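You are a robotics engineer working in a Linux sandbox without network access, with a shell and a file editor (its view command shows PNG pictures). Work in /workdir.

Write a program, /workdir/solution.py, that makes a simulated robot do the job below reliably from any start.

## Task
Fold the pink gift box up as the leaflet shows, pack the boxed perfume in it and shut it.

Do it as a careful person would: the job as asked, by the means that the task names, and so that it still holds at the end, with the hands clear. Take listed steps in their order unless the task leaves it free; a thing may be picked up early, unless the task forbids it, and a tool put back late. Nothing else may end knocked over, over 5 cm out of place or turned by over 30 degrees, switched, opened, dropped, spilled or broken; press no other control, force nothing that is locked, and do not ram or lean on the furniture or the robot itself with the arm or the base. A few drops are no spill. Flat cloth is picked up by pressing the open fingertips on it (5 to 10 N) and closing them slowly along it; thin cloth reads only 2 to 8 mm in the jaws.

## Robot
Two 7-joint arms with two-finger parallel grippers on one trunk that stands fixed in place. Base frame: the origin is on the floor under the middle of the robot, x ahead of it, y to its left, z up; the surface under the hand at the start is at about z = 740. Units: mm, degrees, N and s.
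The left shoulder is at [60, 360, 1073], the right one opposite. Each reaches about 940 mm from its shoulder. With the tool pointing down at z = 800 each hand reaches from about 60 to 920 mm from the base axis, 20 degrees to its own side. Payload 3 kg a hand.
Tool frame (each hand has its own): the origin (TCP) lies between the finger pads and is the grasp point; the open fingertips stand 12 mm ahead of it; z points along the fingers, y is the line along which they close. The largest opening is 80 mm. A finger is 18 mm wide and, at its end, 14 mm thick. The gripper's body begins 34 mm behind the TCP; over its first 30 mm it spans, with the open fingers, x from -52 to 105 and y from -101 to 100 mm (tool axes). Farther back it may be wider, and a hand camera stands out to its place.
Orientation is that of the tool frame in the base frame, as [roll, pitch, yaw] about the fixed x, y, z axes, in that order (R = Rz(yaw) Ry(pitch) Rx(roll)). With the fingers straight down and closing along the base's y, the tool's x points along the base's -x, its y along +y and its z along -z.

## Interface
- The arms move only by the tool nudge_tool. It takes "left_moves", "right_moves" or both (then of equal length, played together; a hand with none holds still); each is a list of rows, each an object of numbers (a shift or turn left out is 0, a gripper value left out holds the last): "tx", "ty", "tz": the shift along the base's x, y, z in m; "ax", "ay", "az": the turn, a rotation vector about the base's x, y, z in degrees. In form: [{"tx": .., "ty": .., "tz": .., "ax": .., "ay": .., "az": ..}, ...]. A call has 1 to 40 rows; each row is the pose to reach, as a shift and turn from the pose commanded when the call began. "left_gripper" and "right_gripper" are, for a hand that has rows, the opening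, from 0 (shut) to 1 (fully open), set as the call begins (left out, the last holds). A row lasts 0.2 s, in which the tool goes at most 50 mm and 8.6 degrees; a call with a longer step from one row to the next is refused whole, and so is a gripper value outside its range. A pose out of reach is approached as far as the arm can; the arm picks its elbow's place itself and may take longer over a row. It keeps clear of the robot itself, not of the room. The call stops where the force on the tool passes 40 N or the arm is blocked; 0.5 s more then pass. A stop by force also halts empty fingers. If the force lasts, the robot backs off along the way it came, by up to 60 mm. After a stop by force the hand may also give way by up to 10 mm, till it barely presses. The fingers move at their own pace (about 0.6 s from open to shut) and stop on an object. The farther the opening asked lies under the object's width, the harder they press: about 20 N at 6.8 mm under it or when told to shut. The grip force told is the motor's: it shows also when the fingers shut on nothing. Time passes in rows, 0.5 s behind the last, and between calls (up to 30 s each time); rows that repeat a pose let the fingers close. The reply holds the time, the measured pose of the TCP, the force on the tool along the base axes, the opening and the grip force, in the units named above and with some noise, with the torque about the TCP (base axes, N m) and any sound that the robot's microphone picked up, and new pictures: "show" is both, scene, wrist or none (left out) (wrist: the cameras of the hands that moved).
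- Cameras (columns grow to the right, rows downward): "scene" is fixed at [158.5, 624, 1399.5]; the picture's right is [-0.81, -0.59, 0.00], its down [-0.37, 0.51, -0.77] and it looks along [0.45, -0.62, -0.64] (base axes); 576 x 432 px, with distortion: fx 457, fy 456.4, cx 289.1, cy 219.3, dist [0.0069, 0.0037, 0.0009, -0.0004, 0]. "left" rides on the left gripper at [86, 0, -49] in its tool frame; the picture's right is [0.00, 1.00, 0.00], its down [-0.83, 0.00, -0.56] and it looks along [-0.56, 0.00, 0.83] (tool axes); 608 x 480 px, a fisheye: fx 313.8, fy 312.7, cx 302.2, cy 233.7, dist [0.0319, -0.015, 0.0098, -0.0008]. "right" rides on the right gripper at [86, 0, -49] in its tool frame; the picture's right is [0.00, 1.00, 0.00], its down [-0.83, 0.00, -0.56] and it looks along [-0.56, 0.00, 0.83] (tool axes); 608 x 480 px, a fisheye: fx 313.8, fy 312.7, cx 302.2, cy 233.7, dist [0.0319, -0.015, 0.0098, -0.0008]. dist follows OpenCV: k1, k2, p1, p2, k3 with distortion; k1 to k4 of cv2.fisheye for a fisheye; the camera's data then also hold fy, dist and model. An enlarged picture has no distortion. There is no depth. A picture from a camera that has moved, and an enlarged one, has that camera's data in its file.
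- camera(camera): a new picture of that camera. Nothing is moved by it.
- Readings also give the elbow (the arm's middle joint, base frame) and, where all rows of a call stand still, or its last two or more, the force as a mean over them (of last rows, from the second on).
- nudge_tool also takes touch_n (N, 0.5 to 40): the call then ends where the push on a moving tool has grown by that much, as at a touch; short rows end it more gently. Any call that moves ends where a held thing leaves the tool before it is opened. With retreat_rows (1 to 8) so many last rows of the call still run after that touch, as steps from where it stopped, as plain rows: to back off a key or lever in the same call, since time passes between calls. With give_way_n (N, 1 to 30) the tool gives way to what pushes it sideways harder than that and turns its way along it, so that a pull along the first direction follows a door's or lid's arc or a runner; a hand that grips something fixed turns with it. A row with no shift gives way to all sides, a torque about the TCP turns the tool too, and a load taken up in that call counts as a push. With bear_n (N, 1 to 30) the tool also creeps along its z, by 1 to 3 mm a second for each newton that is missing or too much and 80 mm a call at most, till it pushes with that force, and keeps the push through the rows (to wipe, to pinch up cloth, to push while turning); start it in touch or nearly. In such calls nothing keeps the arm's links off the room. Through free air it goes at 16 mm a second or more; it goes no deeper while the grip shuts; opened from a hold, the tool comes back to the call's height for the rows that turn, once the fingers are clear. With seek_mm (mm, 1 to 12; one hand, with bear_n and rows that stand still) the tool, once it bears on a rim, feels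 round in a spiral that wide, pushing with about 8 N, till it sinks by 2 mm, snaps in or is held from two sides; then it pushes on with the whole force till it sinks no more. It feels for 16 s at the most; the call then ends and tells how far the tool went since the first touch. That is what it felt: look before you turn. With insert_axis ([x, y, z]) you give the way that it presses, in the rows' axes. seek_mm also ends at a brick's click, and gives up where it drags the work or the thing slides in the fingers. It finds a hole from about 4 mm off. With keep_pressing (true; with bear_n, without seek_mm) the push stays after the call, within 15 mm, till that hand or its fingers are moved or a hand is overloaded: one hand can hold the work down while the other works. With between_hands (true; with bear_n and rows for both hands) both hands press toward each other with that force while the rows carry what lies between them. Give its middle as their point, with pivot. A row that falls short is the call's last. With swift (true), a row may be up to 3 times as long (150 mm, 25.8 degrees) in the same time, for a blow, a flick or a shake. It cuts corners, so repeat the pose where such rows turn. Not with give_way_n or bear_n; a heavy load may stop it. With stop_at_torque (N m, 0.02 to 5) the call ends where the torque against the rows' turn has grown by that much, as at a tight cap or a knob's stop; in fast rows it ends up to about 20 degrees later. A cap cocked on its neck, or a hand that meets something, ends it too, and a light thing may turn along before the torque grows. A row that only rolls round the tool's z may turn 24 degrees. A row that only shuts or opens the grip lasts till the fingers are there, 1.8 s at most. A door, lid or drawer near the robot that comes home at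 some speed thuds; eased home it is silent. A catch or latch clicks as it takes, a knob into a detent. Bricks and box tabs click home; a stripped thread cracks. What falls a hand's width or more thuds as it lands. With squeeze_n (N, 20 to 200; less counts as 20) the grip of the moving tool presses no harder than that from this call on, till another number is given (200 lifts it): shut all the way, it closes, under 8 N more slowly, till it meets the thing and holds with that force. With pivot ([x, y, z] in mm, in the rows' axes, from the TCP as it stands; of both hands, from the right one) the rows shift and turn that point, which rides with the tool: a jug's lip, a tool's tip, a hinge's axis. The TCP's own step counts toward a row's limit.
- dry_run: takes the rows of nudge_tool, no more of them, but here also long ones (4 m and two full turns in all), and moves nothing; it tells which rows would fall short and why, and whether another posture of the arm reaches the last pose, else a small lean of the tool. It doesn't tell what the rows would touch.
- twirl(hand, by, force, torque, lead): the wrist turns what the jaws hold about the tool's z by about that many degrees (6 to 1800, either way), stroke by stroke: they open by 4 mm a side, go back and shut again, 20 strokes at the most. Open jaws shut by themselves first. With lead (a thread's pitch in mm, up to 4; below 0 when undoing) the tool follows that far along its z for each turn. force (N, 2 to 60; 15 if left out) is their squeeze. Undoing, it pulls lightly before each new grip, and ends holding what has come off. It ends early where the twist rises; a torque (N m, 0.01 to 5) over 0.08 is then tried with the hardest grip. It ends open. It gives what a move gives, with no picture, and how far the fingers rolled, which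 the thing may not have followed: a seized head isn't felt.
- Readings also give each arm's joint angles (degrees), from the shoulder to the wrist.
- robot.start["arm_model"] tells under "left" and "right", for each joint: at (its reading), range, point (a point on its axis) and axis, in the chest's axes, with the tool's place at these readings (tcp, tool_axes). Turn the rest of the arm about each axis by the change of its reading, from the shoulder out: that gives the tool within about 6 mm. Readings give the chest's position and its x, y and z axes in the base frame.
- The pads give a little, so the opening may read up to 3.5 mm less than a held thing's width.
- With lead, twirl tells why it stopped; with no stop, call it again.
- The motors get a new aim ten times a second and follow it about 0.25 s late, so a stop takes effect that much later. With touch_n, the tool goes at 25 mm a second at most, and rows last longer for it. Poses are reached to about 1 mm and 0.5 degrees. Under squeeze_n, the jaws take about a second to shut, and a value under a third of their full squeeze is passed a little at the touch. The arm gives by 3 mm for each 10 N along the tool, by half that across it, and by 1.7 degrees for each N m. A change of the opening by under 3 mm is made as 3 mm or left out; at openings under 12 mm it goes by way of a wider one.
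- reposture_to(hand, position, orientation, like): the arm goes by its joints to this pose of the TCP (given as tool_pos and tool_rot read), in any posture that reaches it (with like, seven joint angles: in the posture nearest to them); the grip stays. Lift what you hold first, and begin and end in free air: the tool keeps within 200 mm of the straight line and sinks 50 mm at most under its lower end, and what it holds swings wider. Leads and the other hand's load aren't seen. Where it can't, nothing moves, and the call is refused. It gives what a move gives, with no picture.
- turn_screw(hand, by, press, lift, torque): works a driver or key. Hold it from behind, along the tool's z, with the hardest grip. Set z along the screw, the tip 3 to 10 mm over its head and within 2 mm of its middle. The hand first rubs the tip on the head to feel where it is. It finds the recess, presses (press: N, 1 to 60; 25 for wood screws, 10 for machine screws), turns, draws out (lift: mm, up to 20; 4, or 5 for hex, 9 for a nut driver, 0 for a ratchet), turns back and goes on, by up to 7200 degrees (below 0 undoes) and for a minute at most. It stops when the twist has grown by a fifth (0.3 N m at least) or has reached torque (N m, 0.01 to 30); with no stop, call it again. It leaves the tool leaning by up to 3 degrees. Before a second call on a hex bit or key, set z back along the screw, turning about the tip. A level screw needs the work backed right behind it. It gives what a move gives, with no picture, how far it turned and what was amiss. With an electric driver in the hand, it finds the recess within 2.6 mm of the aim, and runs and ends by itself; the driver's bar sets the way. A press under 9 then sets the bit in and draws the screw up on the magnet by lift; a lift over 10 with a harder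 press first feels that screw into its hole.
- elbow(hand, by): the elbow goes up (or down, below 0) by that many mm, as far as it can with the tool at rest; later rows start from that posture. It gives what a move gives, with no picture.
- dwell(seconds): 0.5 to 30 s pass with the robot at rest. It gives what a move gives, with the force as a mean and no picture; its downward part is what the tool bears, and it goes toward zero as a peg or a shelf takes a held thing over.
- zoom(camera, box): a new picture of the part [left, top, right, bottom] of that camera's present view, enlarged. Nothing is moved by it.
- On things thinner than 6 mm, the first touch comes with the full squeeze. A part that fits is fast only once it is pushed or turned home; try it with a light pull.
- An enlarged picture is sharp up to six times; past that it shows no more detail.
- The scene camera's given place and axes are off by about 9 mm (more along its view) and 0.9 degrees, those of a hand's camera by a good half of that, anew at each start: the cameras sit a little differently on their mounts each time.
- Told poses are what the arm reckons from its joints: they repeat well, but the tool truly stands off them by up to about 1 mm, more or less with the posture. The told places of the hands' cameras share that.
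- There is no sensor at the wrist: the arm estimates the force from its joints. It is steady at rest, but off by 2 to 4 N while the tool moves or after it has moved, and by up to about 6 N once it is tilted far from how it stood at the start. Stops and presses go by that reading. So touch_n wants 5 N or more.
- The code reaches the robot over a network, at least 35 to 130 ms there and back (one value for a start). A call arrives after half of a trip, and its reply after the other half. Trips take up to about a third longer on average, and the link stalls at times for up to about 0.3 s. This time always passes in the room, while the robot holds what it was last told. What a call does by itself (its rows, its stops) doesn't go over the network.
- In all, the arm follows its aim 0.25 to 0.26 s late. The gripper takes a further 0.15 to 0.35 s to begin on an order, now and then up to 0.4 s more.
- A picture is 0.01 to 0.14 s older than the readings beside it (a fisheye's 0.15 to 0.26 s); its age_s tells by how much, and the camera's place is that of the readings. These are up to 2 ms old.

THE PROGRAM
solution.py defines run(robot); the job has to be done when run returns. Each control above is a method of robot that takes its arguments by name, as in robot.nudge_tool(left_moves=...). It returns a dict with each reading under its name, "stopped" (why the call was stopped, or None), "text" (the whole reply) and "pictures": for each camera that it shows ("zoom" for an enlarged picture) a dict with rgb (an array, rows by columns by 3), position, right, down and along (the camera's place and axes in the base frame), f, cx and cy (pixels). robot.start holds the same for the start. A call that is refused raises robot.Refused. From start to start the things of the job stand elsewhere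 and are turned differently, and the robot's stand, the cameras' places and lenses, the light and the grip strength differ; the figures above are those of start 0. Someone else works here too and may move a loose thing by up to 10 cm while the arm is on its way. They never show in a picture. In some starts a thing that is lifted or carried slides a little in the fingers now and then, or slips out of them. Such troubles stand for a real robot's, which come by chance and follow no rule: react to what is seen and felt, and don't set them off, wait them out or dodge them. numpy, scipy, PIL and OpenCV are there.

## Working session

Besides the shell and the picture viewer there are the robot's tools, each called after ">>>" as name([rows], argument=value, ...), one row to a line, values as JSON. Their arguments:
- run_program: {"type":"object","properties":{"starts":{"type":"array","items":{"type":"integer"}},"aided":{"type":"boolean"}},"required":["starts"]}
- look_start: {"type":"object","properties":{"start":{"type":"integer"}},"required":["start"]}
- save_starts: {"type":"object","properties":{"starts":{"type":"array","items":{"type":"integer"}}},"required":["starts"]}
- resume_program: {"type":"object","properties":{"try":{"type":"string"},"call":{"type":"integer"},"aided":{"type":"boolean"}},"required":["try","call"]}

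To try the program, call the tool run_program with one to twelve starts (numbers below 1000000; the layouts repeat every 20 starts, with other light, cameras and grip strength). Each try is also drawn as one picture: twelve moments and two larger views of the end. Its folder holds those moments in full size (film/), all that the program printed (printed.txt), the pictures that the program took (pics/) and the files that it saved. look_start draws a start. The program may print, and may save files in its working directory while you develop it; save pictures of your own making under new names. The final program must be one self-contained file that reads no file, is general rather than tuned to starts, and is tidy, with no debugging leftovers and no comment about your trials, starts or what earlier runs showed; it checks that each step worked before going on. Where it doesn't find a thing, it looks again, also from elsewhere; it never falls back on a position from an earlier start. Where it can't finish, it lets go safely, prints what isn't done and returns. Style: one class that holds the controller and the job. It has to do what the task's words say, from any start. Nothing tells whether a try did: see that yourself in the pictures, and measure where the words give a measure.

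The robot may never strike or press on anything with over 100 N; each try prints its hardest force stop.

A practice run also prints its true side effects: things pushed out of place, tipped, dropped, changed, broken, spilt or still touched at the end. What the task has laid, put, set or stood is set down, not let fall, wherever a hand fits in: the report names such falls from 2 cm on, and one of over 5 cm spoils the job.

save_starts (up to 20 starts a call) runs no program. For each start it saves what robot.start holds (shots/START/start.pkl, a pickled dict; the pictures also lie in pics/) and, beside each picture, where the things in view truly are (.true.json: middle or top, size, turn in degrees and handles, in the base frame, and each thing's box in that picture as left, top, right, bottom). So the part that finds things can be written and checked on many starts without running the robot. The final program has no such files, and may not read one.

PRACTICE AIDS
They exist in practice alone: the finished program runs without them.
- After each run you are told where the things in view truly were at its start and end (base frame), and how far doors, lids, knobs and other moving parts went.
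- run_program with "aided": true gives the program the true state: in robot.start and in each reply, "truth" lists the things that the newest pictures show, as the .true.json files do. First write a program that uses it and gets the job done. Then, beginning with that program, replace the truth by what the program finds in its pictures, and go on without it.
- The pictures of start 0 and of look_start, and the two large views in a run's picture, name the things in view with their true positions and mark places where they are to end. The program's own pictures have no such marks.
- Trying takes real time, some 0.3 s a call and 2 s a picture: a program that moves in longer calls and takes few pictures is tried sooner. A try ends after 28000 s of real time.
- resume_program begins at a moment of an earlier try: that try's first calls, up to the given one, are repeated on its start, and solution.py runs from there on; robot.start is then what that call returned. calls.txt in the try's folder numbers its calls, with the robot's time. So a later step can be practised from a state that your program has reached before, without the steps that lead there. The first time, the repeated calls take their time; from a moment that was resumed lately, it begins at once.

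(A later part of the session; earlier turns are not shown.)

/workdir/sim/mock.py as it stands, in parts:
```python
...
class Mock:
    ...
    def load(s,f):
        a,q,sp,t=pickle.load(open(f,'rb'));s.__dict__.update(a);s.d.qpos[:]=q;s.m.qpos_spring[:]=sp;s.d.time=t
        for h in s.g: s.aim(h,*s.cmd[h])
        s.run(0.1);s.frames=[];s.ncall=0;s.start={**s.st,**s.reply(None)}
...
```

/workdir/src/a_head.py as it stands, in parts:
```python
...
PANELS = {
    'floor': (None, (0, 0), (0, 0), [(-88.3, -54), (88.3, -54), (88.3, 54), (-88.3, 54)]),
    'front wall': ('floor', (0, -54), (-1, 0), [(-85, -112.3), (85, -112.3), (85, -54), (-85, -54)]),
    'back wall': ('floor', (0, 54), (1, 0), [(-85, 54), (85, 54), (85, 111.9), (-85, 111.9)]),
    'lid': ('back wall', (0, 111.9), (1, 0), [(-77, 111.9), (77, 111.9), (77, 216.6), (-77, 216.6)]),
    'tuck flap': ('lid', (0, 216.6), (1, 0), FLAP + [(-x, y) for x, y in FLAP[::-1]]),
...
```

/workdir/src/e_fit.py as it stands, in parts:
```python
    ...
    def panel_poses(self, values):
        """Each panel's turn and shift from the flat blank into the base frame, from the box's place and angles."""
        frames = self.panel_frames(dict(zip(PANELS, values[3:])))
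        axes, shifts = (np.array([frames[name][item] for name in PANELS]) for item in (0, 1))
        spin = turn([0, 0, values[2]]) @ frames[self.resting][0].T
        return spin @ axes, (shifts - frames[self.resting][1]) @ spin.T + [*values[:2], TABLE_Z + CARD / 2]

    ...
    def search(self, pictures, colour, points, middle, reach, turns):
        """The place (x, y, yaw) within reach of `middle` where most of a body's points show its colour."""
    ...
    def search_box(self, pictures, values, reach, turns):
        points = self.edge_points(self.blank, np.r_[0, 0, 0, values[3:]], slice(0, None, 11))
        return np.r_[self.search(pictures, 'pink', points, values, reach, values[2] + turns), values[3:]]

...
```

```bash
cd /workdir; cat src/e_fit.py; cat tools/off.py tools/data.py tools/ev.py /tmp/t1.py
```

```text
    # ------------------------------------------------------------------ pictures

    @staticmethod
    def prepare(picture, side):
        """Adds maps of the colours that matter, with the colour cast taken out by the table's wood."""
        smooth = cv2.GaussianBlur(picture['rgb'].astype(np.float32), (0, 0), 0.8) + 8
        red, blue = (np.log(smooth[..., index] / smooth[..., 1]) for index in (0, 2))
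        table = (blue < -0.17) & (red > 0.03) & (red < 0.33)
        cast = [np.median(red[table]) - 0.18, 0, np.median(blue[table]) + 0.28] if table.mean() > 0.03 else [0, 0, 0]
        smooth, red, blue = smooth / np.exp(cast), red - cast[0], blue - cast[2]
        pink = np.clip((red + 0.65 * blue - 0.11) / 0.12, 0, 1) * (blue > -0.22) * (blue < 0.17)
        wood = (blue < -0.17) & (blue > -0.42) & (abs(red + 0.65 * blue) < 0.09)
        green = np.clip(-20 * red, 0, 1) * (blue < 0.15) * (smooth[..., 1] > 16)
        return dict(picture, side=side, tones=np.log(np.moveaxis(smooth, 2, 0)), wood=wood * 1.0,
                    pink=pink - wood, pink_shade=smooth @ [0.78, -1.41, 0.63],
                    green=green - wood - pink, green_shade=smooth @ [-1, 0.6, 0.4])

    @staticmethod
    def sample(image, pixels):
        return map_coordinates(image, [pixels[..., 1], pixels[..., 0]], order=1)

    def camera(self, picture, mount=None):
        """The camera's place and axes, corrected for how it sits on its mount."""
        mount = self.mounts[picture['side']] if mount is None else mount
        axes = np.transpose([picture['right'], picture['down'], picture['along']])
        return picture['position'] + axes @ mount[:3], axes @ turn(mount[3:])

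    def project(self, picture, points, mount=None):
        eye, axes = self.camera(picture, mount)
        x, y, z = np.moveaxis((points - eye) @ axes, -1, 0)
        off_axis = np.arctan2(np.hypot(x, y), z).clip(0, 1.6)
        scale = off_axis * np.polyval([*picture['dist'][::-1], 1], off_axis ** 2) / (np.hypot(x, y) + 1e-9)
        return np.stack([picture['cx'] + picture['f'] * scale * x, picture['cy'] + picture['fy'] * scale * y], -1)

    def find_edges(self, picture, colour, pixels, normals, reach):
        """How far along each normal the colour ends, and how clearly (0 to 1)."""
        steps = np.arange(-reach - 3, reach + 3.1, 0.5)
        lines = pixels[:, None] + steps[:, None] * normals[:, None]
        shade = self.sample(picture[f'{colour}_shade'], lines)
        inside = self.sample(picture[colour], lines)[:, :-12] > (0.5 if colour == 'pink' else -0.5)
        fall = (shade[:, 3:-9] - shade[:, 9:-3]).clip(0)
        best = np.argmax(fall * inside * np.exp(-0.5 * (steps[6:-6] / reach) ** 2), axis=1).clip(1, fall.shape[1] - 2)
        index = np.arange(len(best))
        before, peak, after = (fall[index, best + shift] for shift in (-1, 0, 1))
        offsets = steps[best + 6] + ((after - before) / (4 * (2 * peak - before - after).clip(1e-3))).clip(-0.5, 0.5)
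        share = peak / np.maximum(abs(shade[index, best]), abs(shade[index, best + 12])).clip(12)
        return offsets, np.clip((share - 0.22) / 0.2, 0, 1) * inside[index, best] * (peak >= np.maximum(before, after))

    # ------------------------------------------------------------------ matching shapes to pictures

    @staticmethod
    def make_shape(colour, outlines, thickness, is_coloured, poses):
        """Convex slabs, given by their bounding planes and by points along their edges."""
        planes, edges = [], []
        for part, outline in enumerate(outlines):
            corners = np.c_[outline, np.zeros(len(outline))]
            planes += [(0, 0, way, thickness / 2, part, True) for way in (-1, 1)]
            for start, end in zip(corners, np.roll(corners, -1, axis=0)):
                normal, half = np.cross(unit(end - start), [0, 0, 1]), np.array([0, 0, thickness / 2])
                planes.append((*normal, normal @ start, part, is_coloured(part, start, end)))
                for first, last in ((start + half, end + half), (start - half, end - half), (start - half, start + half)):
                    count = int(np.linalg.norm(last - first) / 6)
                    edges += [(*(first + (last - first) * (step + 0.5) / count), *unit(last - first), part)
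                              for step in range(count)]
        planes, edges = np.array(planes), np.array(edges)
        return SimpleNamespace(colour=colour, poses=poses, normals=planes[:, :3], levels=planes[:, 3],
                               plane_parts=planes[:, 4].astype(int), coloured=np.r_[planes[:, 5], 0],
                               points=edges[:, :3], tangents=edges[:, 3:6], parts=edges[:, 6].astype(int))

    @staticmethod
    def is_crease(part, start, end):
        name = list(PANELS)[part]
        return any(abs(np.cross([start, end] - np.r_[point, 0], [*axis, 0])).max() < 0.1
                   for child, (parent, point, axis, _) in PANELS.items() if parent and name in (child, parent))

    def panel_poses(self, values):
        """Each panel's turn and shift from the flat blank into the base frame, from the box's place and angles."""
        frames = self.panel_frames(dict(zip(PANELS, values[3:])))
        axes, shifts = (np.array([frames[name][item] for name in PANELS]) for item in (0, 1))
        spin = turn([0, 0, values[2]]) @ frames[self.resting][0].T
        return spin @ axes, (shifts - frames[self.resting][1]) @ spin.T + [*values[:2], TABLE_Z + CARD / 2]

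    @staticmethod
    def carton_poses(values):
        """The perfume's turn and shift, from its x, y, yaw, pitch, roll and height over the table."""
        axes = Rotation.from_euler('ZYX', values[2:5], degrees=True).as_matrix()
        return axes[None], np.array([[*values[:2], TABLE_Z + values[5]]])

    @staticmethod
    def edge_points(shape, values, chosen=slice(None)):
        axes, shifts = (item[shape.parts[chosen]] for item in shape.poses(values))
        return np.einsum('nij,nj->ni', axes, shape.points[chosen]) + shifts

    def trace(self, picture, shape, values):
        """The edge points in sight: their numbers, pixels and normals, and at which the colour ends that way."""
        def first_hits(targets):
            slopes = normals @ (targets - eye).T + 1e-9
            ranges = gaps[:, None] / slopes
            entries = np.where(slopes < 0, ranges, 0)
            near = np.maximum.reduceat(entries, firsts)
            near[near > np.minimum.reduceat(np.where(slopes > 0, ranges, np.inf), firsts)] = np.inf
            nearest = near.min(axis=0)
            return np.where(nearest < np.inf, np.argmax(entries == nearest, axis=0), -1)

        eye = self.camera(picture)[0]
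        axes, shifts = shape.poses(values)
        firsts = np.flatnonzero(np.diff(shape.plane_parts, prepend=-1))
        normals = np.einsum('nij,nj->ni', axes[shape.plane_parts], shape.normals)
        gaps = shape.levels + np.sum(normals * (shifts[shape.plane_parts] - eye), axis=1)
        points = self.edge_points(shape, values)
        pixel_size = np.linalg.norm(points - eye, axis=1, keepdims=True) / picture['f']
        across = unit(np.cross(points - eye, np.einsum('nij,nj->ni', axes[shape.parts], shape.tangents))) * pixel_size
        close = np.array([first_hits(points + way * across) for way in (-0.01, 0.01)])
        pixels = self.project(picture, points)
        framed = np.all((pixels > 8) & (pixels < np.subtract(picture['wood'].shape[::-1], 9)), axis=1)
        chosen = np.flatnonzero((close[0] != close[1]) & framed)
        wide = np.array([first_hits(points[chosen] + way * across[chosen]) for way in (-2, 2)])
        colours = shape.coloured[wide]
        ending = (colours[0] != colours[1]) & np.all(colours == shape.coloured[close[:, chosen]], axis=0)
        shown = ending | colours.all(axis=0) & (np.sum(normals[wide[0]] * normals[wide[1]], axis=1) < 0.7)
        ways = np.where(colours[0, :, None], across[chosen], -across[chosen])
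        outward_normals = unit(self.project(picture, points[chosen] + ways) - pixels[chosen])
        return chosen[shown], pixels[chosen][shown], outward_normals[shown], ending[shown]

    def fit(self, pictures, shape, guess, spreads, reaches, calibrate=False):
        """Draws a shape's edges on to those in the pictures. Returns its values and the share of edges found."""
        def pixels_at(picture, tried, chosen):
            mount = tried[-12:].reshape(2, 6)[int(picture['side'] == RIGHT)]
            return self.project(picture, self.edge_points(shape, tried[:-12], chosen), mount)

        values = np.r_[guess, self.mounts[LEFT], self.mounts[RIGHT]]
        likely = np.r_[guess, np.zeros(12)]
        spreads = np.r_[spreads, np.tile(MOUNT_SPREADS, 2) * calibrate]
        free = np.flatnonzero(spreads)
        for reach in reaches:
            rows = []
            for picture in pictures:
                *traced, ending = self.trace(picture, shape, values[:-12])
                chosen, pixels, normals = (item[ending] for item in traced)
                slopes = [np.sum((pixels_at(picture, values + nudge, chosen) - pixels) * normals, axis=1) / 0.01
                          for nudge in 0.01 * np.eye(len(values))[free]]
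                rows.append(np.column_stack([*self.find_edges(picture, shape.colour, pixels, normals, reach), *slopes]))
            offsets, clarity, *slopes = np.vstack(rows).T
            slopes, change = np.array(slopes), np.zeros(len(free))
            for tolerance in np.linspace(reach, reach / 2, 6):
                weights = clarity / (1 + ((offsets - change @ slopes) / tolerance) ** 2) ** 2 / (1.5 + reach / 3) ** 2
                change = np.linalg.solve(weights * slopes @ slopes.T + np.diag(spreads[free] ** -2),
                                         weights * slopes @ offsets + (likely - values)[free] / spreads[free] ** 2)
            values[free] += change
            self.mounts = dict(zip(SIDES, values[-12:].reshape(2, 6)))
        self.last = offsets - change @ slopes, clarity
        return values[:-12].copy(), np.sum(clarity * (abs(offsets - change @ slopes) < 1.5)) / max(len(offsets), 25)

    def likeness(self, pictures, values, gap):
        """Counts the points on the box's edges where the pictures show an edge, less those where they show none."""
        total = 0.0
        for picture in pictures:
            _, pixels, normals, ending = self.trace(picture, self.blank, values)
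            beside = np.array([pixels - gap * normals, pixels + gap * normals])
            inside, outside = self.sample(picture['pink'], beside)
            contrast = np.linalg.norm([np.subtract(*self.sample(tone, beside)) for tone in picture['tones']], axis=0)
            edge = np.clip(contrast / (0.2 + gap / 50), 0, 1)
            total += np.sum(np.where(ending, inside * np.where(inside > 0, edge - 0.5, 0.7),
                                     np.minimum(inside, outside).clip(0) * (edge - 0.4) * (gap < 4) / 2))
        return total

    def search(self, pictures, colour, points, middle, reach, turns):
        """The place (x, y, yaw) within reach of `middle` where most of a body's points show its colour."""
        steps = np.arange(-reach, reach + 1, 6 + reach / 30)
        shifts = np.stack(np.meshgrid(middle[0] + steps, middle[1] + steps, 0), -1).reshape(-1, 1, 3)
        scores = np.array([sum(self.sample(picture[colour], self.project(picture, points @ turn([0, 0, yaw]).T + shifts))
                               for picture in pictures).mean(axis=1) for yaw in turns])
        best_turn, best_shift = np.unravel_index(scores.argmax(), scores.shape)
        return np.array([*shifts[best_shift, 0, :2], turns[best_turn]])

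    def search_box(self, pictures, values, reach, turns):
        points = self.edge_points(self.blank, np.r_[0, 0, 0, values[3:]], slice(0, None, 11))
        return np.r_[self.search(pictures, 'pink', points, values, reach, values[2] + turns), values[3:]]

    def match_box(self, pictures, values, folds):
        """Fits the box's place and angles; `folds` gives the creases that may stand anywhere in a range."""
        guess = values.copy()
        for gap, reaches in ((7, (14, 9, 6)), (2.5, (5, 3, 3))):
            for names, (low, high) in folds.items():
                chosen = np.r_[[False] * 3, np.isin(list(PANELS), names)]
                values = max((np.where(chosen, angle, values) for angle in np.arange(low + 0.01, high + 1, gap * 0.6)),
                             key=lambda tried: self.likeness(pictures, tried, gap) - abs(tried - guess)[chosen].max() / 40)
            spreads = np.r_[15, 15, 6, np.where(np.isin(values[3:], (0, 90)), 0, 4)]
            values, share = self.fit(pictures, self.blank, values, spreads, reaches)
        return values, share
import sys,time,types;sys.path.insert(0,'/workdir/tools')
from data import *
np.set_printoptions(precision=1,suppress=True,linewidth=200)
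exec(compile(''.join(open('/workdir/src/'+f).read() for f in('a_head.py','b_job.py','c_move.py','d_see.py','e_fit.py','dbg.py')),'sol','exec'))
def packer():
    return GiftBoxPacker(types.SimpleNamespace(start=pickle.load(open('/workdir/shots/0/start.pkl','rb'))))
def pics(c,r): return [c.prepare(s['pic'],s['side']) for s in r['shots']]
def show(c,p,shape,v,k=2,crop=True,label=''):
    _,px,n,en=c.trace(p,shape,v);o,cl=c.find_edges(p,shape.colour,px,n,3)
    im=cv2.resize(p['rgb'][:,:,::-1],None,fx=k,fy=k,interpolation=cv2.INTER_CUBIC)
    for a,b,e,w,z in zip(px,n,o,cl*en,en):
        A=tuple(((a+.5)*k*8-4).astype(int).tolist())
        cv2.circle(im,A,10,(0,255,0) if w>.5 and abs(e)<1.5 else (255,0,0) if z else (255,255,255),-1,cv2.LINE_AA,3)
        if w>.5: cv2.line(im,A,tuple(((a+b*e*6+.5)*k*8-4).astype(int).tolist()),(0,255,255),1,cv2.LINE_AA,3)
    if crop and len(px):
        lo=np.maximum(px.min(0)-20,0).astype(int)*k;hi=(px.max(0)+20).astype(int)*k;im=im[lo[1]:hi[1],lo[0]:hi[0]].copy()
    cv2.putText(im,label,(4,20),0,0.7,(255,255,255),2);return im
def calib(c,r):
    P=pics(c,r);v=np.r_[500,130,-90,np.zeros(17)]
    v=c.search_box(P[:2],v,240,np.arange(-180,180,10.))
    sp=np.r_[30,30,10,np.zeros(17)]
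    v,q=c.fit(P[:2],c.blank,v,sp,(16,10))
    v,q=c.fit(P,c.blank,v,sp,(20,14,8,5,3,3),True);return v,q,P
RUNS=sorted(glob.glob('/workdir/runs/043_*'))+['/workdir/runs/041_start1','/workdir/runs/041_start9']
import pickle,glob,json,numpy as np,cv2,sys
sys.path.insert(0,'/workdir/tools')
from mont import mont
def looks(d,load=True):
    R=pickle.load(open(d+'/looks.pkl','rb'));F=[f for f in sorted(glob.glob(d+'/pics/*.png')) if '/000_' not in f];k=0
    for r in R:
        for s in r['shots']:
            s['file']=f=F[k];k+=1
            assert f.endswith({-1:'left',1:'right'}[s['side']]+'.png'),(f,s)
            if load:
                p=json.load(open(f[:-4]+'.json'));p['rgb']=np.ascontiguousarray(cv2.imread(f)[:,:,::-1]);p['side']=s['side'];s['pic']=p
    return R
exec(open('/workdir/tools/off.py').read())
from multiprocessing import Pool
NAMES=list(PANELS)
def expected(r,i):
    st=r['step'];E={}
    for k in r['folds'] or {}:
        if isinstance(k,tuple): E[k[0]]=89.5;E[k[1:]]=89.5
        elif k=='front wall': E[k]=19 if r['resting']!='floor' else 29 if st.startswith('lift') else 83
        elif k=='back wall': E[k]=46 if st.startswith('lift') else 80
        elif 'ear' in k: E[k]=83
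        elif 'wing' in k: E[k]=94
        elif k=='tuck flap': E[k]=73
        elif k=='lid': E[k]=-55 if not st.startswith('shut') else 7 if r['folds'][k][0]<0 else 91
    return E
def one(d):
    R=looks(d);c=packer();calib(c,R[0]);ang=dict.fromkeys(PANELS,0.);out=[];ims={}
    for i,r in enumerate(R):
        if r['kind']!='look': continue
        E=expected(r,i);P=pics(c,r);t=time.time()
        for k,a in E.items():
            for n in np.atleast_1d(k): ang[n]=a
        if E.get('lid')==91: ang['tuck flap']=88
        folds={k:(-90,95) if k=='lid' else (-5,120) if 'ear' in k or 'wing' in k or 'flap' in k else (0,95) for k in E}
        v=np.r_[r['prior']['place'],list(ang.values())]
        if r['lost']: v=c.search_box(P,v,120,np.arange(-24,25,4.))
        c.resting=r['resting'];v,q=c.match_box(P,v,folds);ang=dict(zip(PANELS,v[3:]))
        tp=trueplace(r['truth']);e=np.full(3,np.nan) if tp is None else np.r_[turn([0,0,tp[2]])[:2,:2].T@(v[:2]-tp[:2]),v[2]-tp[2]]
        ae={SHORT[n]:(ang[n],r['truth'][n]['now']) for n in SHORT if n in r['truth']}
        asked=[SHORT[n] for k in E for n in np.atleast_1d(k)]
        out.append(dict(d=d,i=i,step=r['step'],sides=[p['side'] for p in P],e=e,q=q,ae=ae,asked=asked,ang={SHORT[n]:ang[n] for n in SHORT},t=time.time()-t))
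        for k,p in enumerate(P): cv2.imwrite(f"/tmp/ov/{d.split('/')[-1]}_{i}_{k}.png",show(c,p,c.blank,v,label=f'{d[-2:]} {i}'))
        for w in('left','right'):
            if w+' outer wall' in E and ang[w+' outer wall']>83:
                ang.update({f'{w} {n}':90 for n in('outer wall','wall top','inner wall','front ear','back ear')});ang['front wall']=90
                if w=='left': ang['back wall']=90;ang['lid']=0.1
    return out
if __name__=='__main__':
    import os;os.makedirs('/tmp/ov',exist_ok=True)
    A=sum(Pool(2).map(one,RUNS),[]);pickle.dump(A,open('/tmp/ev.pkl','wb'));G={}
    for a in A: G.setdefault((a['step'],tuple(a['sides']),tuple(a['asked'])),[]).append(a)
    for k,g in G.items():
        e=np.array([a['e'] for a in g]);s=''
        for n in SHORT.values():
            x=np.array([a['ae'][n][0]-a['ae'][n][1] for a in g if n in a['ae']])
            if len(x) and (n in k[2] or abs(x).max()>9): s+=f' {n}:{x.min():.0f}..{x.max():.0f}'
        print(k[0][-14:],''.join('LR'[x>0] for x in k[1]),len(g),'m',fm(np.nanmean(e,0),1),'mx',fm(np.nanmax(abs(e),0),1),f"q{min(a['q'] for a in g):.2f}",s)
    print('t',np.mean([a['t'] for a in A]),max(a['t'] for a in A))
exec(open('/workdir/tools/off.py').read())
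for d in RUNS:
    r=looks(d)[0];c=packer();t=time.time();v,q,P=calib(c,r);e,w=c.last
    print(d[-7:],v[:3]-trueplace(r['truth']),f'{q:.2f} bias {np.median(e[w>.5]):.2f} mad {np.median(abs(e[w>.5])):.2f} {time.time()-t:.1f}s',c.mounts[-1],c.mounts[1])
cv2.imwrite('/workdir/view/a.png',mont([show(c,p,c.blank,v) for p in P[2:]],2))
```

```bash
cd /workdir; sed -n 170,295p src/b_job.py; cat tools/worst.py; ls shots | head -30; ls runs | tail -20
```

```text
        self.stand_by(side)
        if self.angles['back wall'] < 76:
            self.raise_back_wall(side)
        self.fly(side, [self.above(push(-8, 100, 25, 0, 8), 90), push(-8, 85, 25, 0, 8), push(-8, 45, 13, 0, 8)], 50)
        self.go(side, [push(angle, 41, 13, 0) for angle in (-5, 10, 25, 40, 55, 62)])
        self.wait(1)
        self.go(side, [push(40, 41, 13, 0), push(20, 41, 14, 0), push(20, 41, 27, 10)]
                + [push(angle, 40, 27, angle - 10) for angle in (35, 50, 65)])
        self.go(side, [push(angle, np.interp(angle, [65, 100], [40, 36]), np.interp(angle, [90, 110], [27, 30]),
                            min(angle - 10, 90)) for angle in np.linspace(75, 150, 8)])
        self.wait(4)
        self.go(side, [push(angle, 37, 30, 90) for angle in np.linspace(150, 90, 5)] + [push(90, 37, 30, 90, 9)])
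        self.go(side, [self.shifted(side, y=-20, z=45), self.shifted(side, y=-30, z=75),
                       self.at([side * 130, -80, 130], hand(-90 + 30 * side))])
        self.stand_by(side)
        self.look([side], {'back wall': (40, 110), ear: (0, 120)})
        return self.angles[ear] > 68

    def fold_front_ear(self, side):
        def push(angle, along, z, gap=0):
            point = self.ear_face(side, 'front', angle, along, z) - [0, gap, 0]
            touch = (-EDGE, -side * (20 + np.interp(angle, [75, 105], [BACK, 0])), TIP)
            return self.at(point, hand(outward(side), 25, outward(side)), touch)

        ear = f'{SIDES[side]} front ear'
        self.hold_panel(-side)
        self.stand_by(side)
        self.fly(side, [push(-8, 41, z, 10) for z in (90, 30, 13)], 40)
        self.go(side, [push(angle, 41, 13) for angle in (-5, 10, 25, 40, 55, 70, 80)])
        self.wait(1)
        self.go(side, [push(55, 41, 13), push(35, 41, 14)] + [push(angle, 41, 31) for angle in (35, 50, 65, 80)]
                + [push(angle, np.interp(angle, [80, 110], [41, 34]), 31) for angle in np.linspace(90, 152, 7)])
        self.wait(4)
        self.go(side, [push(angle, 36, 31) for angle in np.linspace(152, 70, 6)] + [push(70, 36, 85)])
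        self.stand_by(side)
        self.look([side], {ear: (0, 120)})
        return self.angles[ear] > 68

    def raise_back_wall(self, side):
        """Bends a back wall that has sagged forward again, by the top of the lid."""
        def behind(y, z):
            return self.at([30 * side, y, z], hand(), (EDGE, 0, TIP))

        _, y, z = self.on_panel('tuck flap', [0, 268, -CARD / 2])
        self.fly(side, [self.at([side * 190, 110, 260], hand()), behind(y + 25, 250), behind(y + 25, z - 18)], 0)
        self.go(side, [behind(min(y, 100), 190), behind(50, 195), behind(30, 195)])
        self.wait(2)
        self.go(side, [behind(115, 195), behind(115, 255), self.at([side * 190, 90, 260], hand())])
        self.stand_by(side)
        self.look([side], {'back wall': (40, 110)})

    def fold_side_wall(self, side):
        outer, top, inner = (f'{SIDES[side]} {name}' for name in ('outer wall', 'wall top', 'inner wall'))
        if self.angles['back wall'] < 76:
            self.hold_panel(-side)
            self.raise_back_wall(side)
        self.hold_wall(-side)
        self.stand_by(side)
        if self.angles[inner] < 30:
            self.raise_side_wall(side)
            self.roll_side_wall(side)
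        else:
            self.right_side_wall(side, 95 - self.angles[outer])
        self.lock_side_wall(side)
        self.stand_by(side)
        self.look([side], {(outer, top, inner): (0, 90)})
        return self.angles[outer] > 83

    def raise_side_wall(self, side):
        """The hand on the front wall tips the box, so that a finger gets under the flat side wall."""
        def push(swing, tilt=0, lean=30, depth=11, along=121.5):
            u, z = 2 * WALL_X + along * cos(swing), CARD / 2 + along * sin(swing)
            u, z = u * cos(tilt) - z * sin(tilt) - WALL_X, u * sin(tilt) + z * cos(tilt)
            point = [side * (u - depth * sin(lean)), -28 if lean else -15, z - depth * cos(lean)]
            return self.at(point, hand(-90, lean, outward(side)), (0, side * BACK, TIP))

        def tipped(tilt):
            return self.tipped_out(-side, self.wall_grasp(-side), tilt)

        ready = push(-5, 14, along=145)
        self.fly(side, [self.above(ready, 120)], 0)
        self.move({-side: [tipped(tilt) for tilt in (3, 7, 11, 14, 14)], side: [self.aim[side], ready]})
        self.go(side, [push(-5, 14, along=123), push(2, 14, along=123)])
        self.move({-side: [tipped(tilt) for tilt in (11, 8, 5, 2, 0, 0)],
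                   side: [push(9, 11), push(16, 8), push(23, 5), push(31, 2), push(36)]})
        self.bear(-side, 15)
        self.go(side, [push(44), push(52, 0, 30, 12), push(60, 0, 30, 13)]
                + [push(swing, 0, lean, 14) for swing, lean in ((68, 24), (76, 17), (84, 9), (92, 2), (98, 0))])
        self.wait(2)

    def roll_side_wall(self, side):
        """Bends the inner wall in over the ears with the back of a finger."""
        def push(u, z, opening=48):
            return self.at([side * u, 0, z], hand(), (0, side * (opening / 2 + BACK), TIP))

        self.go(side, [push(100, 102, 0), push(130, 102, 0)])
        self.go(side, [self.aim[side]] * 3 + [push(89, 105)], 48)
        self.go(side, [push(WALL_X + 1.5 * cos(angle) - along * sin(angle), RIM + along * cos(angle) + 1.5 * sin(angle))
                       for angle, along in zip(range(15, 91, 15), (47, 48, 49, 50, 51, 51))])
        self.wait(2)
        self.go(side, [push(37.3, 50)])

    def right_side_wall(self, side, tilt):
        """Takes up again a side wall that has been rolled and has sprung back."""
        ready = [self.tipped_out(side, self.astride(side, 48, z), tilt) for z in (85, 50)]
        self.fly(side, [self.above(ready[0], 130), ready[0]], 48)
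        self.go(side, [self.tipped_out(side, self.astride(side, 48, 50), angle) for angle in np.linspace(tilt, 0, 7)], step=12)

    def lock_side_wall(self, side):
        """The jaws bring the inner wall's tabs over their slots and the palm presses them home."""
        def press(opening, force):
            self.go(side, [self.astride(side, 10, 21)] * 2)
            self.grip(side, opening, squeeze_n=20)
            self.go(side, [self.astride(side, 10, z) for z in (18, 16, 14.5)])
            self.go(side, [self.aim[side]] * 10, bear_n=force)
            self.wait(0.5)

        self.go(side, [self.astride(side, 40, z) for z in (50, 50, 50, 50, 40, 30, 21)], 40)
        for opening in (32, 24, 17):
            self.go(side, [self.astride(side, opening, 21)] * 3, opening)
        self.clicks = 0
        for opening, force in ((11, 24), (10, 24), (9, 26), (8, 28), (10, 30), (9, 30), (8, 30)):
            if not self.clicks:
                press(opening, force)
        press(13, 25)
        self.go(side, [self.astride(side, 10, 21)] * 3, 24)
import sys;sys.path.insert(0,'/workdir/tools')
from data import *
A=pickle.load(open('/tmp/ev.pkl','rb'));ims=[]
for pat in sys.argv[1:]:
    st,key=(pat.split('@')+[None])[:2]
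    g=[a for a in A if st in a['step'] and (key in a['ae'] if key else not np.isnan(a['e'][0]))]
    a=max(g,key=lambda a:abs(a['ae'][key][0]-a['ae'][key][1])+(key in a['asked'])*.5 if key else np.hypot(*a['e'][:2]))
    print(a['d'][-7:],a['i'],a['step'],a['e'].round(1),round(a['q'],2),{k:(round(x),round(y)) for k,(x,y) in a['ae'].items() if abs(x-y)>2.5})
    im=cv2.imread(f"/tmp/ov/{a['d'].split('/')[-1]}_{a['i']}_{len(a['sides'])-1}.png");k=520/max(im.shape);ims.append(cv2.resize(im,None,fx=k,fy=k,interpolation=cv2.INTER_CUBIC))
cv2.imwrite('/workdir/view/a.png',mont(ims,3))
0
1
10
11
12
13
14
15
16
17
18
19
2
3
4
5
6
7
8
9
038_start0
038_start13
038_start17
039_start0
039_start13
039_start17
040_start13
041_start1
041_start6
041_start9
042_start24
042_start9
043_start12
043_start13
043_start15
043_start16
043_start17
043_start5
043_start6
043_start7
```

```bash
cd /workdir; export OMP_NUM_THREADS=1 OPENBLAS_NUM_THREADS=1
python - <<'E'
import re
s=open('src/e_fit.py').read()
old=s[s.index("    def search_box"):s.index("    def match_box")]
new='''    def search_box(self, pictures, values, reach, turns):
        grid = np.mgrid[-200:201:20.0, -100:261:20.0, :1].reshape(3, -1).T
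        points = [axes @ point + shift
                  for (*_, outline), axes, shift in zip(PANELS.values(), *self.panel_poses(np.r_[0, 0, 0, values[3:]]))
                  for point in grid if cv2.pointPolygonTest(np.float32(outline), point[:2], False) > 0]
        return np.r_[self.search(pictures, 'pink', points, values, reach, values[2] + turns), values[3:]]

'''
open('src/e_fit.py','w').write(s.replace(old,new))
E
python /tmp/t1.py; time python tools/ev.py
```

```text
start12 [-0.5  0.5  0.1] 0.67 bias 0.02 mad 0.24 2.1s [ 2.4  2.7  0.1  0.  -0.1  0.1] [ 6.7 -3.5  0.1  0.   0.4  0.1]
start13 [-0.3 -0.3 -0.1] 0.67 bias 0.03 mad 0.22 2.1s [ 0.8  2.7 -3.9 -0.5 -0.2  0.1] [ 1.6 -7.3  1.  -0.1 -0.1 -0.1]
start15 [-0.8  0.1 -0.1] 0.64 bias 0.05 mad 0.24 1.9s [-3.8 -0.2  5.8  0.2  0.3  0.3] [ 1.1 -0.8 -2.5 -0.5 -0.4  0.6]
start16 [ 0.9 -0.2  0.1] 0.67 bias 0.05 mad 0.28 1.9s [-1.9  4.4 -8.5  0.1  0.6 -0.2] [ 4.9  2.6 -5.7  0.3  0.1  0.3]
start17 [ 0.9 -0.4  0.1] 0.65 bias 0.04 mad 0.30 1.9s [-3.8  4.5 -2.1  0.3 -0.1  0.5] [ 0.4  1.7  0.7 -0.1  0.2 -0.7]
_start5 [ 2.4  0.5 -0. ] 0.54 bias 0.03 mad 0.27 2.0s [ 0.3  1.4  3.5 -0.4 -0.2  0.4] [ 5.8 -2.2  3.6  0.1  0.1 -0.2]
_start6 [ 0.2 -0.3 -0.1] 0.68 bias 0.03 mad 0.24 1.9s [ 0.8  1.1  5.8  0.  -0.3 -0. ] [ 3.3  4.7 -8.   0.2  0.1  0.3]
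_start7 [-0.6  0.4  0.2] 0.68 bias 0.06 mad 0.21 1.9s [-7.   4.8 11.7  0.1  0.1  0.3] [ 8.2  2.5 -2.9 -0.2  0.7 -0.4]
_start1 [-0.8  0.   0.2] 0.65 bias 0.05 mad 0.23 1.9s [ 0.1  4.2  3.9 -0.2  0.1 -0.4] [-4.7 -1.6  0.6  0.   0.1 -0.5]
_start9 [-0.1 -0.2 -0. ] 0.67 bias 0.03 mad 0.19 2.0s [ 1.6 -1.1 -4.6 -0.2  0.3  0.3] [ 3.   4.9 -1.7 -0.3 -0.   0.1]
square_blank LR 29 m -0.4,0.1,0.1 mx 2.1,1.9,0.4 q0.41 
lift_walls L 11 m -2.4,0.7,-0.0 mx 4.8,4.1,0.7 q0.52  F:-0..0
lift_walls LR 10 m 0.0,0.2,0.1 mx 0.6,2.2,0.3 q0.47 
_to_work_place LR 23 m 0.1,-0.3,0.1 mx 1.0,2.2,0.2 q0.38 
old_front_wall L 10 m -0.3,-0.5,0.0 mx 1.3,2.2,0.7 q0.53 
old_front_wall L 10 m -0.7,-0.1,-0.1 mx 2.6,0.9,0.7 q0.32  F:-1..11
fold_back_wall L 10 m -0.8,0.1,0.0 mx 2.0,1.6,0.6 q0.44  B:0..2
_back_ear(-1,) L 10 m -0.6,0.2,0.0 mx 1.3,2.7,0.4 q0.48  B:0..1 lbe:-0..10
front_ear(-1,) L 10 m -0.1,-0.1,-0.0 mx 1.4,2.5,0.5 q0.50  lfe:-1..2
d_back_ear(1,) R 10 m 0.5,0.4,-0.1 mx 1.4,2.3,0.4 q0.48 
d_back_ear(1,) R 10 m 0.3,0.7,-0.2 mx 2.5,2.8,0.5 q0.47  B:1..2
d_back_ear(1,) R 10 m -0.0,0.6,-0.1 mx 1.0,2.8,0.3 q0.51  B:0..1 rbe:0..2
_front_ear(1,) R 10 m 0.0,0.2,0.1 mx 0.9,2.8,0.3 q0.52  rfe:-1..-0
_side_wall(1,) R 10 m -0.3,0.3,-0.1 mx 1.2,2.5,0.4 q0.60  B:1..1
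_side_wall(1,) LR 12 m 0.1,-0.2,0.1 mx 1.0,2.2,0.4 q0.43  ro:-51..0 rt:-38..0 ri:-65..-0
_side_wall(1,) R 11 m 0.1,0.2,0.0 mx 2.2,2.3,0.4 q0.32  ro:-51..0 ri:-65..-65
_side_wall(1,) R 10 m -1.0,0.7,-0.2 mx 2.4,2.3,0.8 q0.37  ro:-30..2 rt:-35..-13 ri:-39..-16
side_wall(-1,) LR 10 m -0.4,0.2,0.0 mx 1.3,2.8,0.4 q0.47  ro:-29..0 rt:-25..3 ri:-29..-1
side_wall(-1,) L 10 m 0.2,0.1,0.1 mx 1.2,2.2,0.3 q0.45  ro:-29..6 rt:-24..3 ri:-29..-1
side_wall(-1,) L 10 m 0.4,0.3,0.3 mx 2.0,2.7,0.5 q0.47  lo:-5..1 ro:-29..8 lt:-41..-19 rt:-24..3 li:-43..-21 ri:-29..-1
fold_wing(-1,) L 10 m 1.9,0.9,0.3 mx 5.1,3.5,0.8 q0.52  ro:-30..8 rt:-24..3 ri:-29..-1
fold_wing(1,) R 10 m -1.1,0.8,0.1 mx 2.9,2.6,0.6 q0.45  rt:-24..3 ri:-29..-1
fold_wing(1,) R 10 m -1.6,-0.2,0.1 mx 4.2,1.2,0.3 q0.45  rt:-24..3 ri:-29..-1 rw:-4..2
fold_flap R 10 m -1.3,0.6,0.0 mx 2.6,2.8,0.5 q0.44  LID:0..1 TUCK:-1..39 rt:-24..3 ri:-29..-1
pack_perfume R 9 m -1.0,0.4,0.0 mx 2.2,1.8,0.5 q0.45  LID:-2..-0 rt:-24..3 ri:-29..-1
shut_lid R 10 m -0.9,0.8,-0.2 mx 1.8,4.0,0.8 q0.45  LID:1..14 TUCK:-1..39 rt:-24..3 ri:-29..-1 lw:-17..-1
shut_lid LR 11 m -0.1,0.1,-0.2 mx 2.2,2.2,0.6 q0.38  LID:2..17 TUCK:-6..19 ro:-25..0 rt:-24..3 ri:-29..-1
shut_lid LR 2 m -0.1,-0.2,-0.3 mx 0.4,0.6,0.3 q0.51  LID:17..17 TUCK:14..14 rt:-18..3 ri:-20..-3
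shut_lid R 2 m -0.6,-0.3,0.1 mx 1.0,0.7,0.2 q0.54  LID:-2..17 TUCK:-11..3 rt:-18..3 ri:-20..-3
lift_walls LR 2 m -0.1,-1.1,0.1 mx 0.2,1.3,0.1 q0.65 
pack_perfume LR 3 m -0.0,-0.2,-0.1 mx 0.5,0.4,0.2 q0.47  TUCK:-1..32 rt:-24..2 ri:-29..-2
pack_perfume R 3 m -0.9,-0.3,-0.0 mx 2.2,0.7,0.2 q0.55  TUCK:-0..32 rt:-24..2 ri:-29..-2
_to_work_place L 2 m -0.0,0.1,0.2 mx 0.5,0.3,0.3 q0.54 
t 0.598046563565731 2.016690731048584
real	2m15.931s
user	3m44.147s
sys	0m2.267s
```

```bash
cd /workdir; python tools/worst.py fold_front_wall@F "back_ear(-1@lbe" "side_wall(1@rt" "fold_flap@TUCK" "shut_lid@LID" "fold_wing(-1"; python - <<'E'
import pickle,numpy as np
A=pickle.load(open('/tmp/ev.pkl','rb'))
for a in A:
    if 'shut' in a['step'] or ('side_wall(1' in a['step'] and 'ro' in a['asked']): print(a['d'][-7:],a['i'],a['sides'],a['e'].round(1),round(a['q'],2),{k:(round(x),round(y)) for k,(x,y) in a['ae'].items() if k in('LID','ro','TUCK')})
E
```

```text
start16 13 fold_front_wall [-2.6  0.3 -0.2] 0.39 {'F': (94, 83)}
start15 20 fold_back_ear(-1,) [-1.2 -0.4 -0. ] 0.49 {'lfe': (0, -3), 'rfe': (0, -3), 'lbe': (92, 83), 'rbe': (0, -6)}
start15 29 fold_side_wall(1,) [ 0.2 -0.8  0.2] 0.44 {'ro': (0, 51), 'rt': (0, 38), 'ri': (0, 65)}
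start13 30 fold_flap [-0.7  0.  -0.2] 0.44 {'TUCK': (113, 74), 'lt': (90, 95), 'rt': (90, 87), 'li': (90, 85), 'ri': (90, 93), 'lw': (91, 94)}
start15 47 shut_lid [-0.4 -0.6 -0.2] 0.49 {'LID': (95, 78), 'rfe': (87, 90), 'rbe': (85, 90), 'ro': (81, 90), 'lt': (90, 95), 'rt': (70, 88), 'li': (90, 84), 'ri': (70, 91)}
_start5 26 fold_wing(-1,) [5.1 3.5 0.1] 0.58 {}
start12 24 [1] [-1.8  0.8 -0.3] 0.52 {'LID': (0, 0), 'ro': (91, 90)}
start12 38 [1] [-1.8  0.9 -0.4] 0.5 {'LID': (8, 7), 'TUCK': (110, 72)}
start12 39 [-1, 1] [ 0.1 -0.3 -0. ] 0.66 {'LID': (95, 92), 'ro': (90, 90)}
start13 23 [1] [-0.9 -0.  -0.1] 0.58 {'LID': (0, 0), 'ro': (87, 90)}
start13 37 [1] [-0.7 -0.7  0.4] 0.45 {'LID': (57, 43), 'TUCK': (111, 74)}
start13 38 [-1, 1] [ 0.2  0.2 -0.3] 0.53 {'TUCK': (87, 67), 'ro': (90, 90)}
start13 39 [-1, 1] [ 0.2  0.2 -0.3] 0.55 {'TUCK': (82, 67), 'ro': (90, 90)}
start13 40 [1] [-1.   0.1 -0.1] 0.6 {'LID': (-15, -13), 'TUCK': (70, 67)}
start13 41 [1] [-0.   0.2 -0.2] 0.68 {'LID': (8, 7), 'TUCK': (67, 67)}
start13 42 [-1, 1] [-0.1 -0.1 -0.1] 0.66 {'LID': (93, 92), 'ro': (90, 90)}
start15 32 [1] [-0.4  0.7 -0.4] 0.42 {'LID': (0, 0), 'ro': (60, 90)}
start15 46 [1] [-0.2  1.1 -0.4] 0.57 {'LID': (9, 7), 'TUCK': (109, 73)}
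start15 47 [-1, 1] [-0.4 -0.6 -0.2] 0.49 {'LID': (95, 78), 'ro': (81, 90)}
start15 48 [-1, 1] [-0.4 -0.6 -0.2] 0.51 {'LID': (95, 78), 'ro': (85, 90)}
start15 49 [1] [-0.2 -0.7  0.2] 0.54 {'LID': (95, 78), 'TUCK': (88, 99)}
start15 50 [-1, 1] [ 0.3 -0.2 -0.2] 0.61 {'LID': (94, 92), 'ro': (89, 90)}
start16 24 [1] [-1.3  0.3 -0.2] 0.47 {'LID': (0, 0), 'ro': (79, 90)}
start16 38 [1] [-1.   0.2 -0.3] 0.56 {'LID': (8, 6), 'TUCK': (113, 73)}
start16 39 [-1, 1] [-0.8 -0.1 -0.2] 0.66 {'LID': (95, 92), 'ro': (88, 90)}
start17 23 [1] [-0.7  1.7  0.1] 0.46 {'LID': (0, 1), 'ro': (60, 90)}
start17 37 [1] [ 0.3  1.3 -0.4] 0.6 {'LID': (8, 7), 'TUCK': (73, 73)}
start17 38 [-1, 1] [-0.7  1.3 -0.3] 0.43 {'LID': (93, 92), 'ro': (64, 90)}
_start5 22 [1] [-1.3  2.3 -0.1] 0.53 {'LID': (0, 0), 'ro': (88, 90)}
_start5 36 [1] [-1.6  4.  -0.8] 0.6 {'LID': (9, 7), 'TUCK': (73, 73)}
_start5 37 [-1, 1] [ 2.2  2.2 -0.6] 0.38 {'LID': (95, 92), 'ro': (90, 90)}
_start6 27 [1] [-0.3  0.6 -0.8] 0.37 {'LID': (0, 1), 'ro': (88, 90)}
_start7 24 [1] [-2.4  0.6 -0.5] 0.43 {'LID': (0, 1), 'ro': (87, 90)}
_start7 38 [1] [-1.8  1.  -0.1] 0.66 {'LID': (7, 6), 'TUCK': (73, 73)}
_start7 39 [-1, 1] [-0.8 -0.7  0.1] 0.62 {'LID': (95, 92), 'ro': (90, 90)}
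_start1 23 [1] [-0.9 -0.2 -0.1] 0.57 {'LID': (0, 1), 'ro': (79, 90)}
_start1 38 [1] [-0.7 -0.6 -0.1] 0.66 {'LID': (8, 7), 'TUCK': (74, 73)}
_start1 39 [-1, 1] [-0.4 -0.7 -0.3] 0.65 {'LID': (95, 92), 'TUCK': (88, 88), 'ro': (86, 90)}
_start9 25 [1] [-0.2 -0.3 -0.1] 0.52 {'LID': (0, 1), 'ro': (89, 90)}
_start9 36 [1] [-1.4  0.3  0.1] 0.69 {'LID': (8, 7), 'TUCK': (74, 73)}
_start9 37 [-1, 1] [-0.3 -0.  -0.1] 0.71 {'LID': (89, 87), 'TUCK': (86, 92), 'ro': (90, 90)}
```

View /workdir/view/a.png

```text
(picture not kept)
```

```bash
cd /workdir; sed -n '/def search_box/,$p' src/e_fit.py; cat tools/mont.py; cat sim/full.py | head -80
```

```text
    def search_box(self, pictures, values, reach, turns):
        grid = np.mgrid[-200:201:20.0, -100:261:20.0, :1].reshape(3, -1).T
        points = [axes @ point + shift
                  for (*_, outline), axes, shift in zip(PANELS.values(), *self.panel_poses(np.r_[0, 0, 0, values[3:]]))
                  for point in grid if cv2.pointPolygonTest(np.float32(outline), point[:2], False) > 0]
        return np.r_[self.search(pictures, 'pink', points, values, reach, values[2] + turns), values[3:]]

    def match_box(self, pictures, values, folds):
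        """Fits the box's place and angles; `folds` gives the creases that may stand anywhere in a range."""
        guess = values.copy()
        for gap, reaches in ((7, (14, 9, 6)), (2.5, (5, 3, 3))):
            for names, (low, high) in folds.items():
                chosen = np.r_[[False] * 3, np.isin(list(PANELS), names)]
                values = max((np.where(chosen, angle, values) for angle in np.arange(low + 0.01, high + 1, gap * 0.6)),
                             key=lambda tried: self.likeness(pictures, tried, gap) - abs(tried - guess)[chosen].max() / 40)
            spreads = np.r_[15, 15, 6, np.where(np.isin(values[3:], (0, 90)), 0, 4)]
            values, share = self.fit(pictures, self.blank, values, spreads, reaches)
        return values, share
import pickle,sys,numpy as np,cv2
def mont(ims,cols,scale=1.0):
    ims=[cv2.resize(i,None,fx=scale,fy=scale,interpolation=cv2.INTER_AREA) if scale!=1 else i for i in ims]
    h=max(i.shape[0] for i in ims);w=max(i.shape[1] for i in ims)
    rows=(len(ims)+cols-1)//cols
    o=np.zeros((rows*h,cols*w,3),np.uint8)
    for k,i in enumerate(ims):
        r,c=divmod(k,cols);o[r*h:r*h+i.shape[0],c*w:c*w+i.shape[1]]=i
    return o
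if __name__=='__main__':
    for cam in ['scene','left','right']:
        ims=[]
        for s in range(20):
            d=pickle.load(open(f'shots/{s}/start.pkl','rb'))
            im=d['pictures'][cam]['rgb'][:,:,::-1].copy()
            cv2.putText(im,str(s),(10,40),0,1.3,(0,255,255),3)
            ims.append(im)
        cv2.imwrite(f'view/all_{cam}.png',mont(ims,5,0.66))
import sys,os;sys.path.insert(0,'/workdir/sim')
from go import *
n=int(sys.argv[1]);os.makedirs(f'/tmp/mock{n}',exist_ok=True);os.chdir(f'/tmp/mock{n}')
m=Mock(n,mu_finger=0.6,lo=-130)
nt=m.nudge_tool
def nudge(**k):
    r=nt(**k)
    for h in('left','right'):
        a=m.angles()
        if k.get('bear_n',0)>25 and h+'_moves' in k and a[h+' outer wall']>85 and a[h+' wall top']+a[h+' inner wall']>165 and h not in done:
            m.lock(h);r['heard']='click';done.append(h)
            for w in (('front wall','back wall') if len(done)==2 else ('back wall',)): m.m.joint(w).range[:]=np.radians([88,90.5])
    return r
done=[];m.nudge_tool=nudge
g=code(*['src/'+f for f in('a_head.py','b_job.py','c_move.py','d_see.py','dbg.py')]);g['Dev'].STOP=sys.argv[2] if len(sys.argv)>2 else None
try: g['run'](m)
finally: pickle.dump((m.frames,m.arm),open('fr.pkl','wb'))
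```

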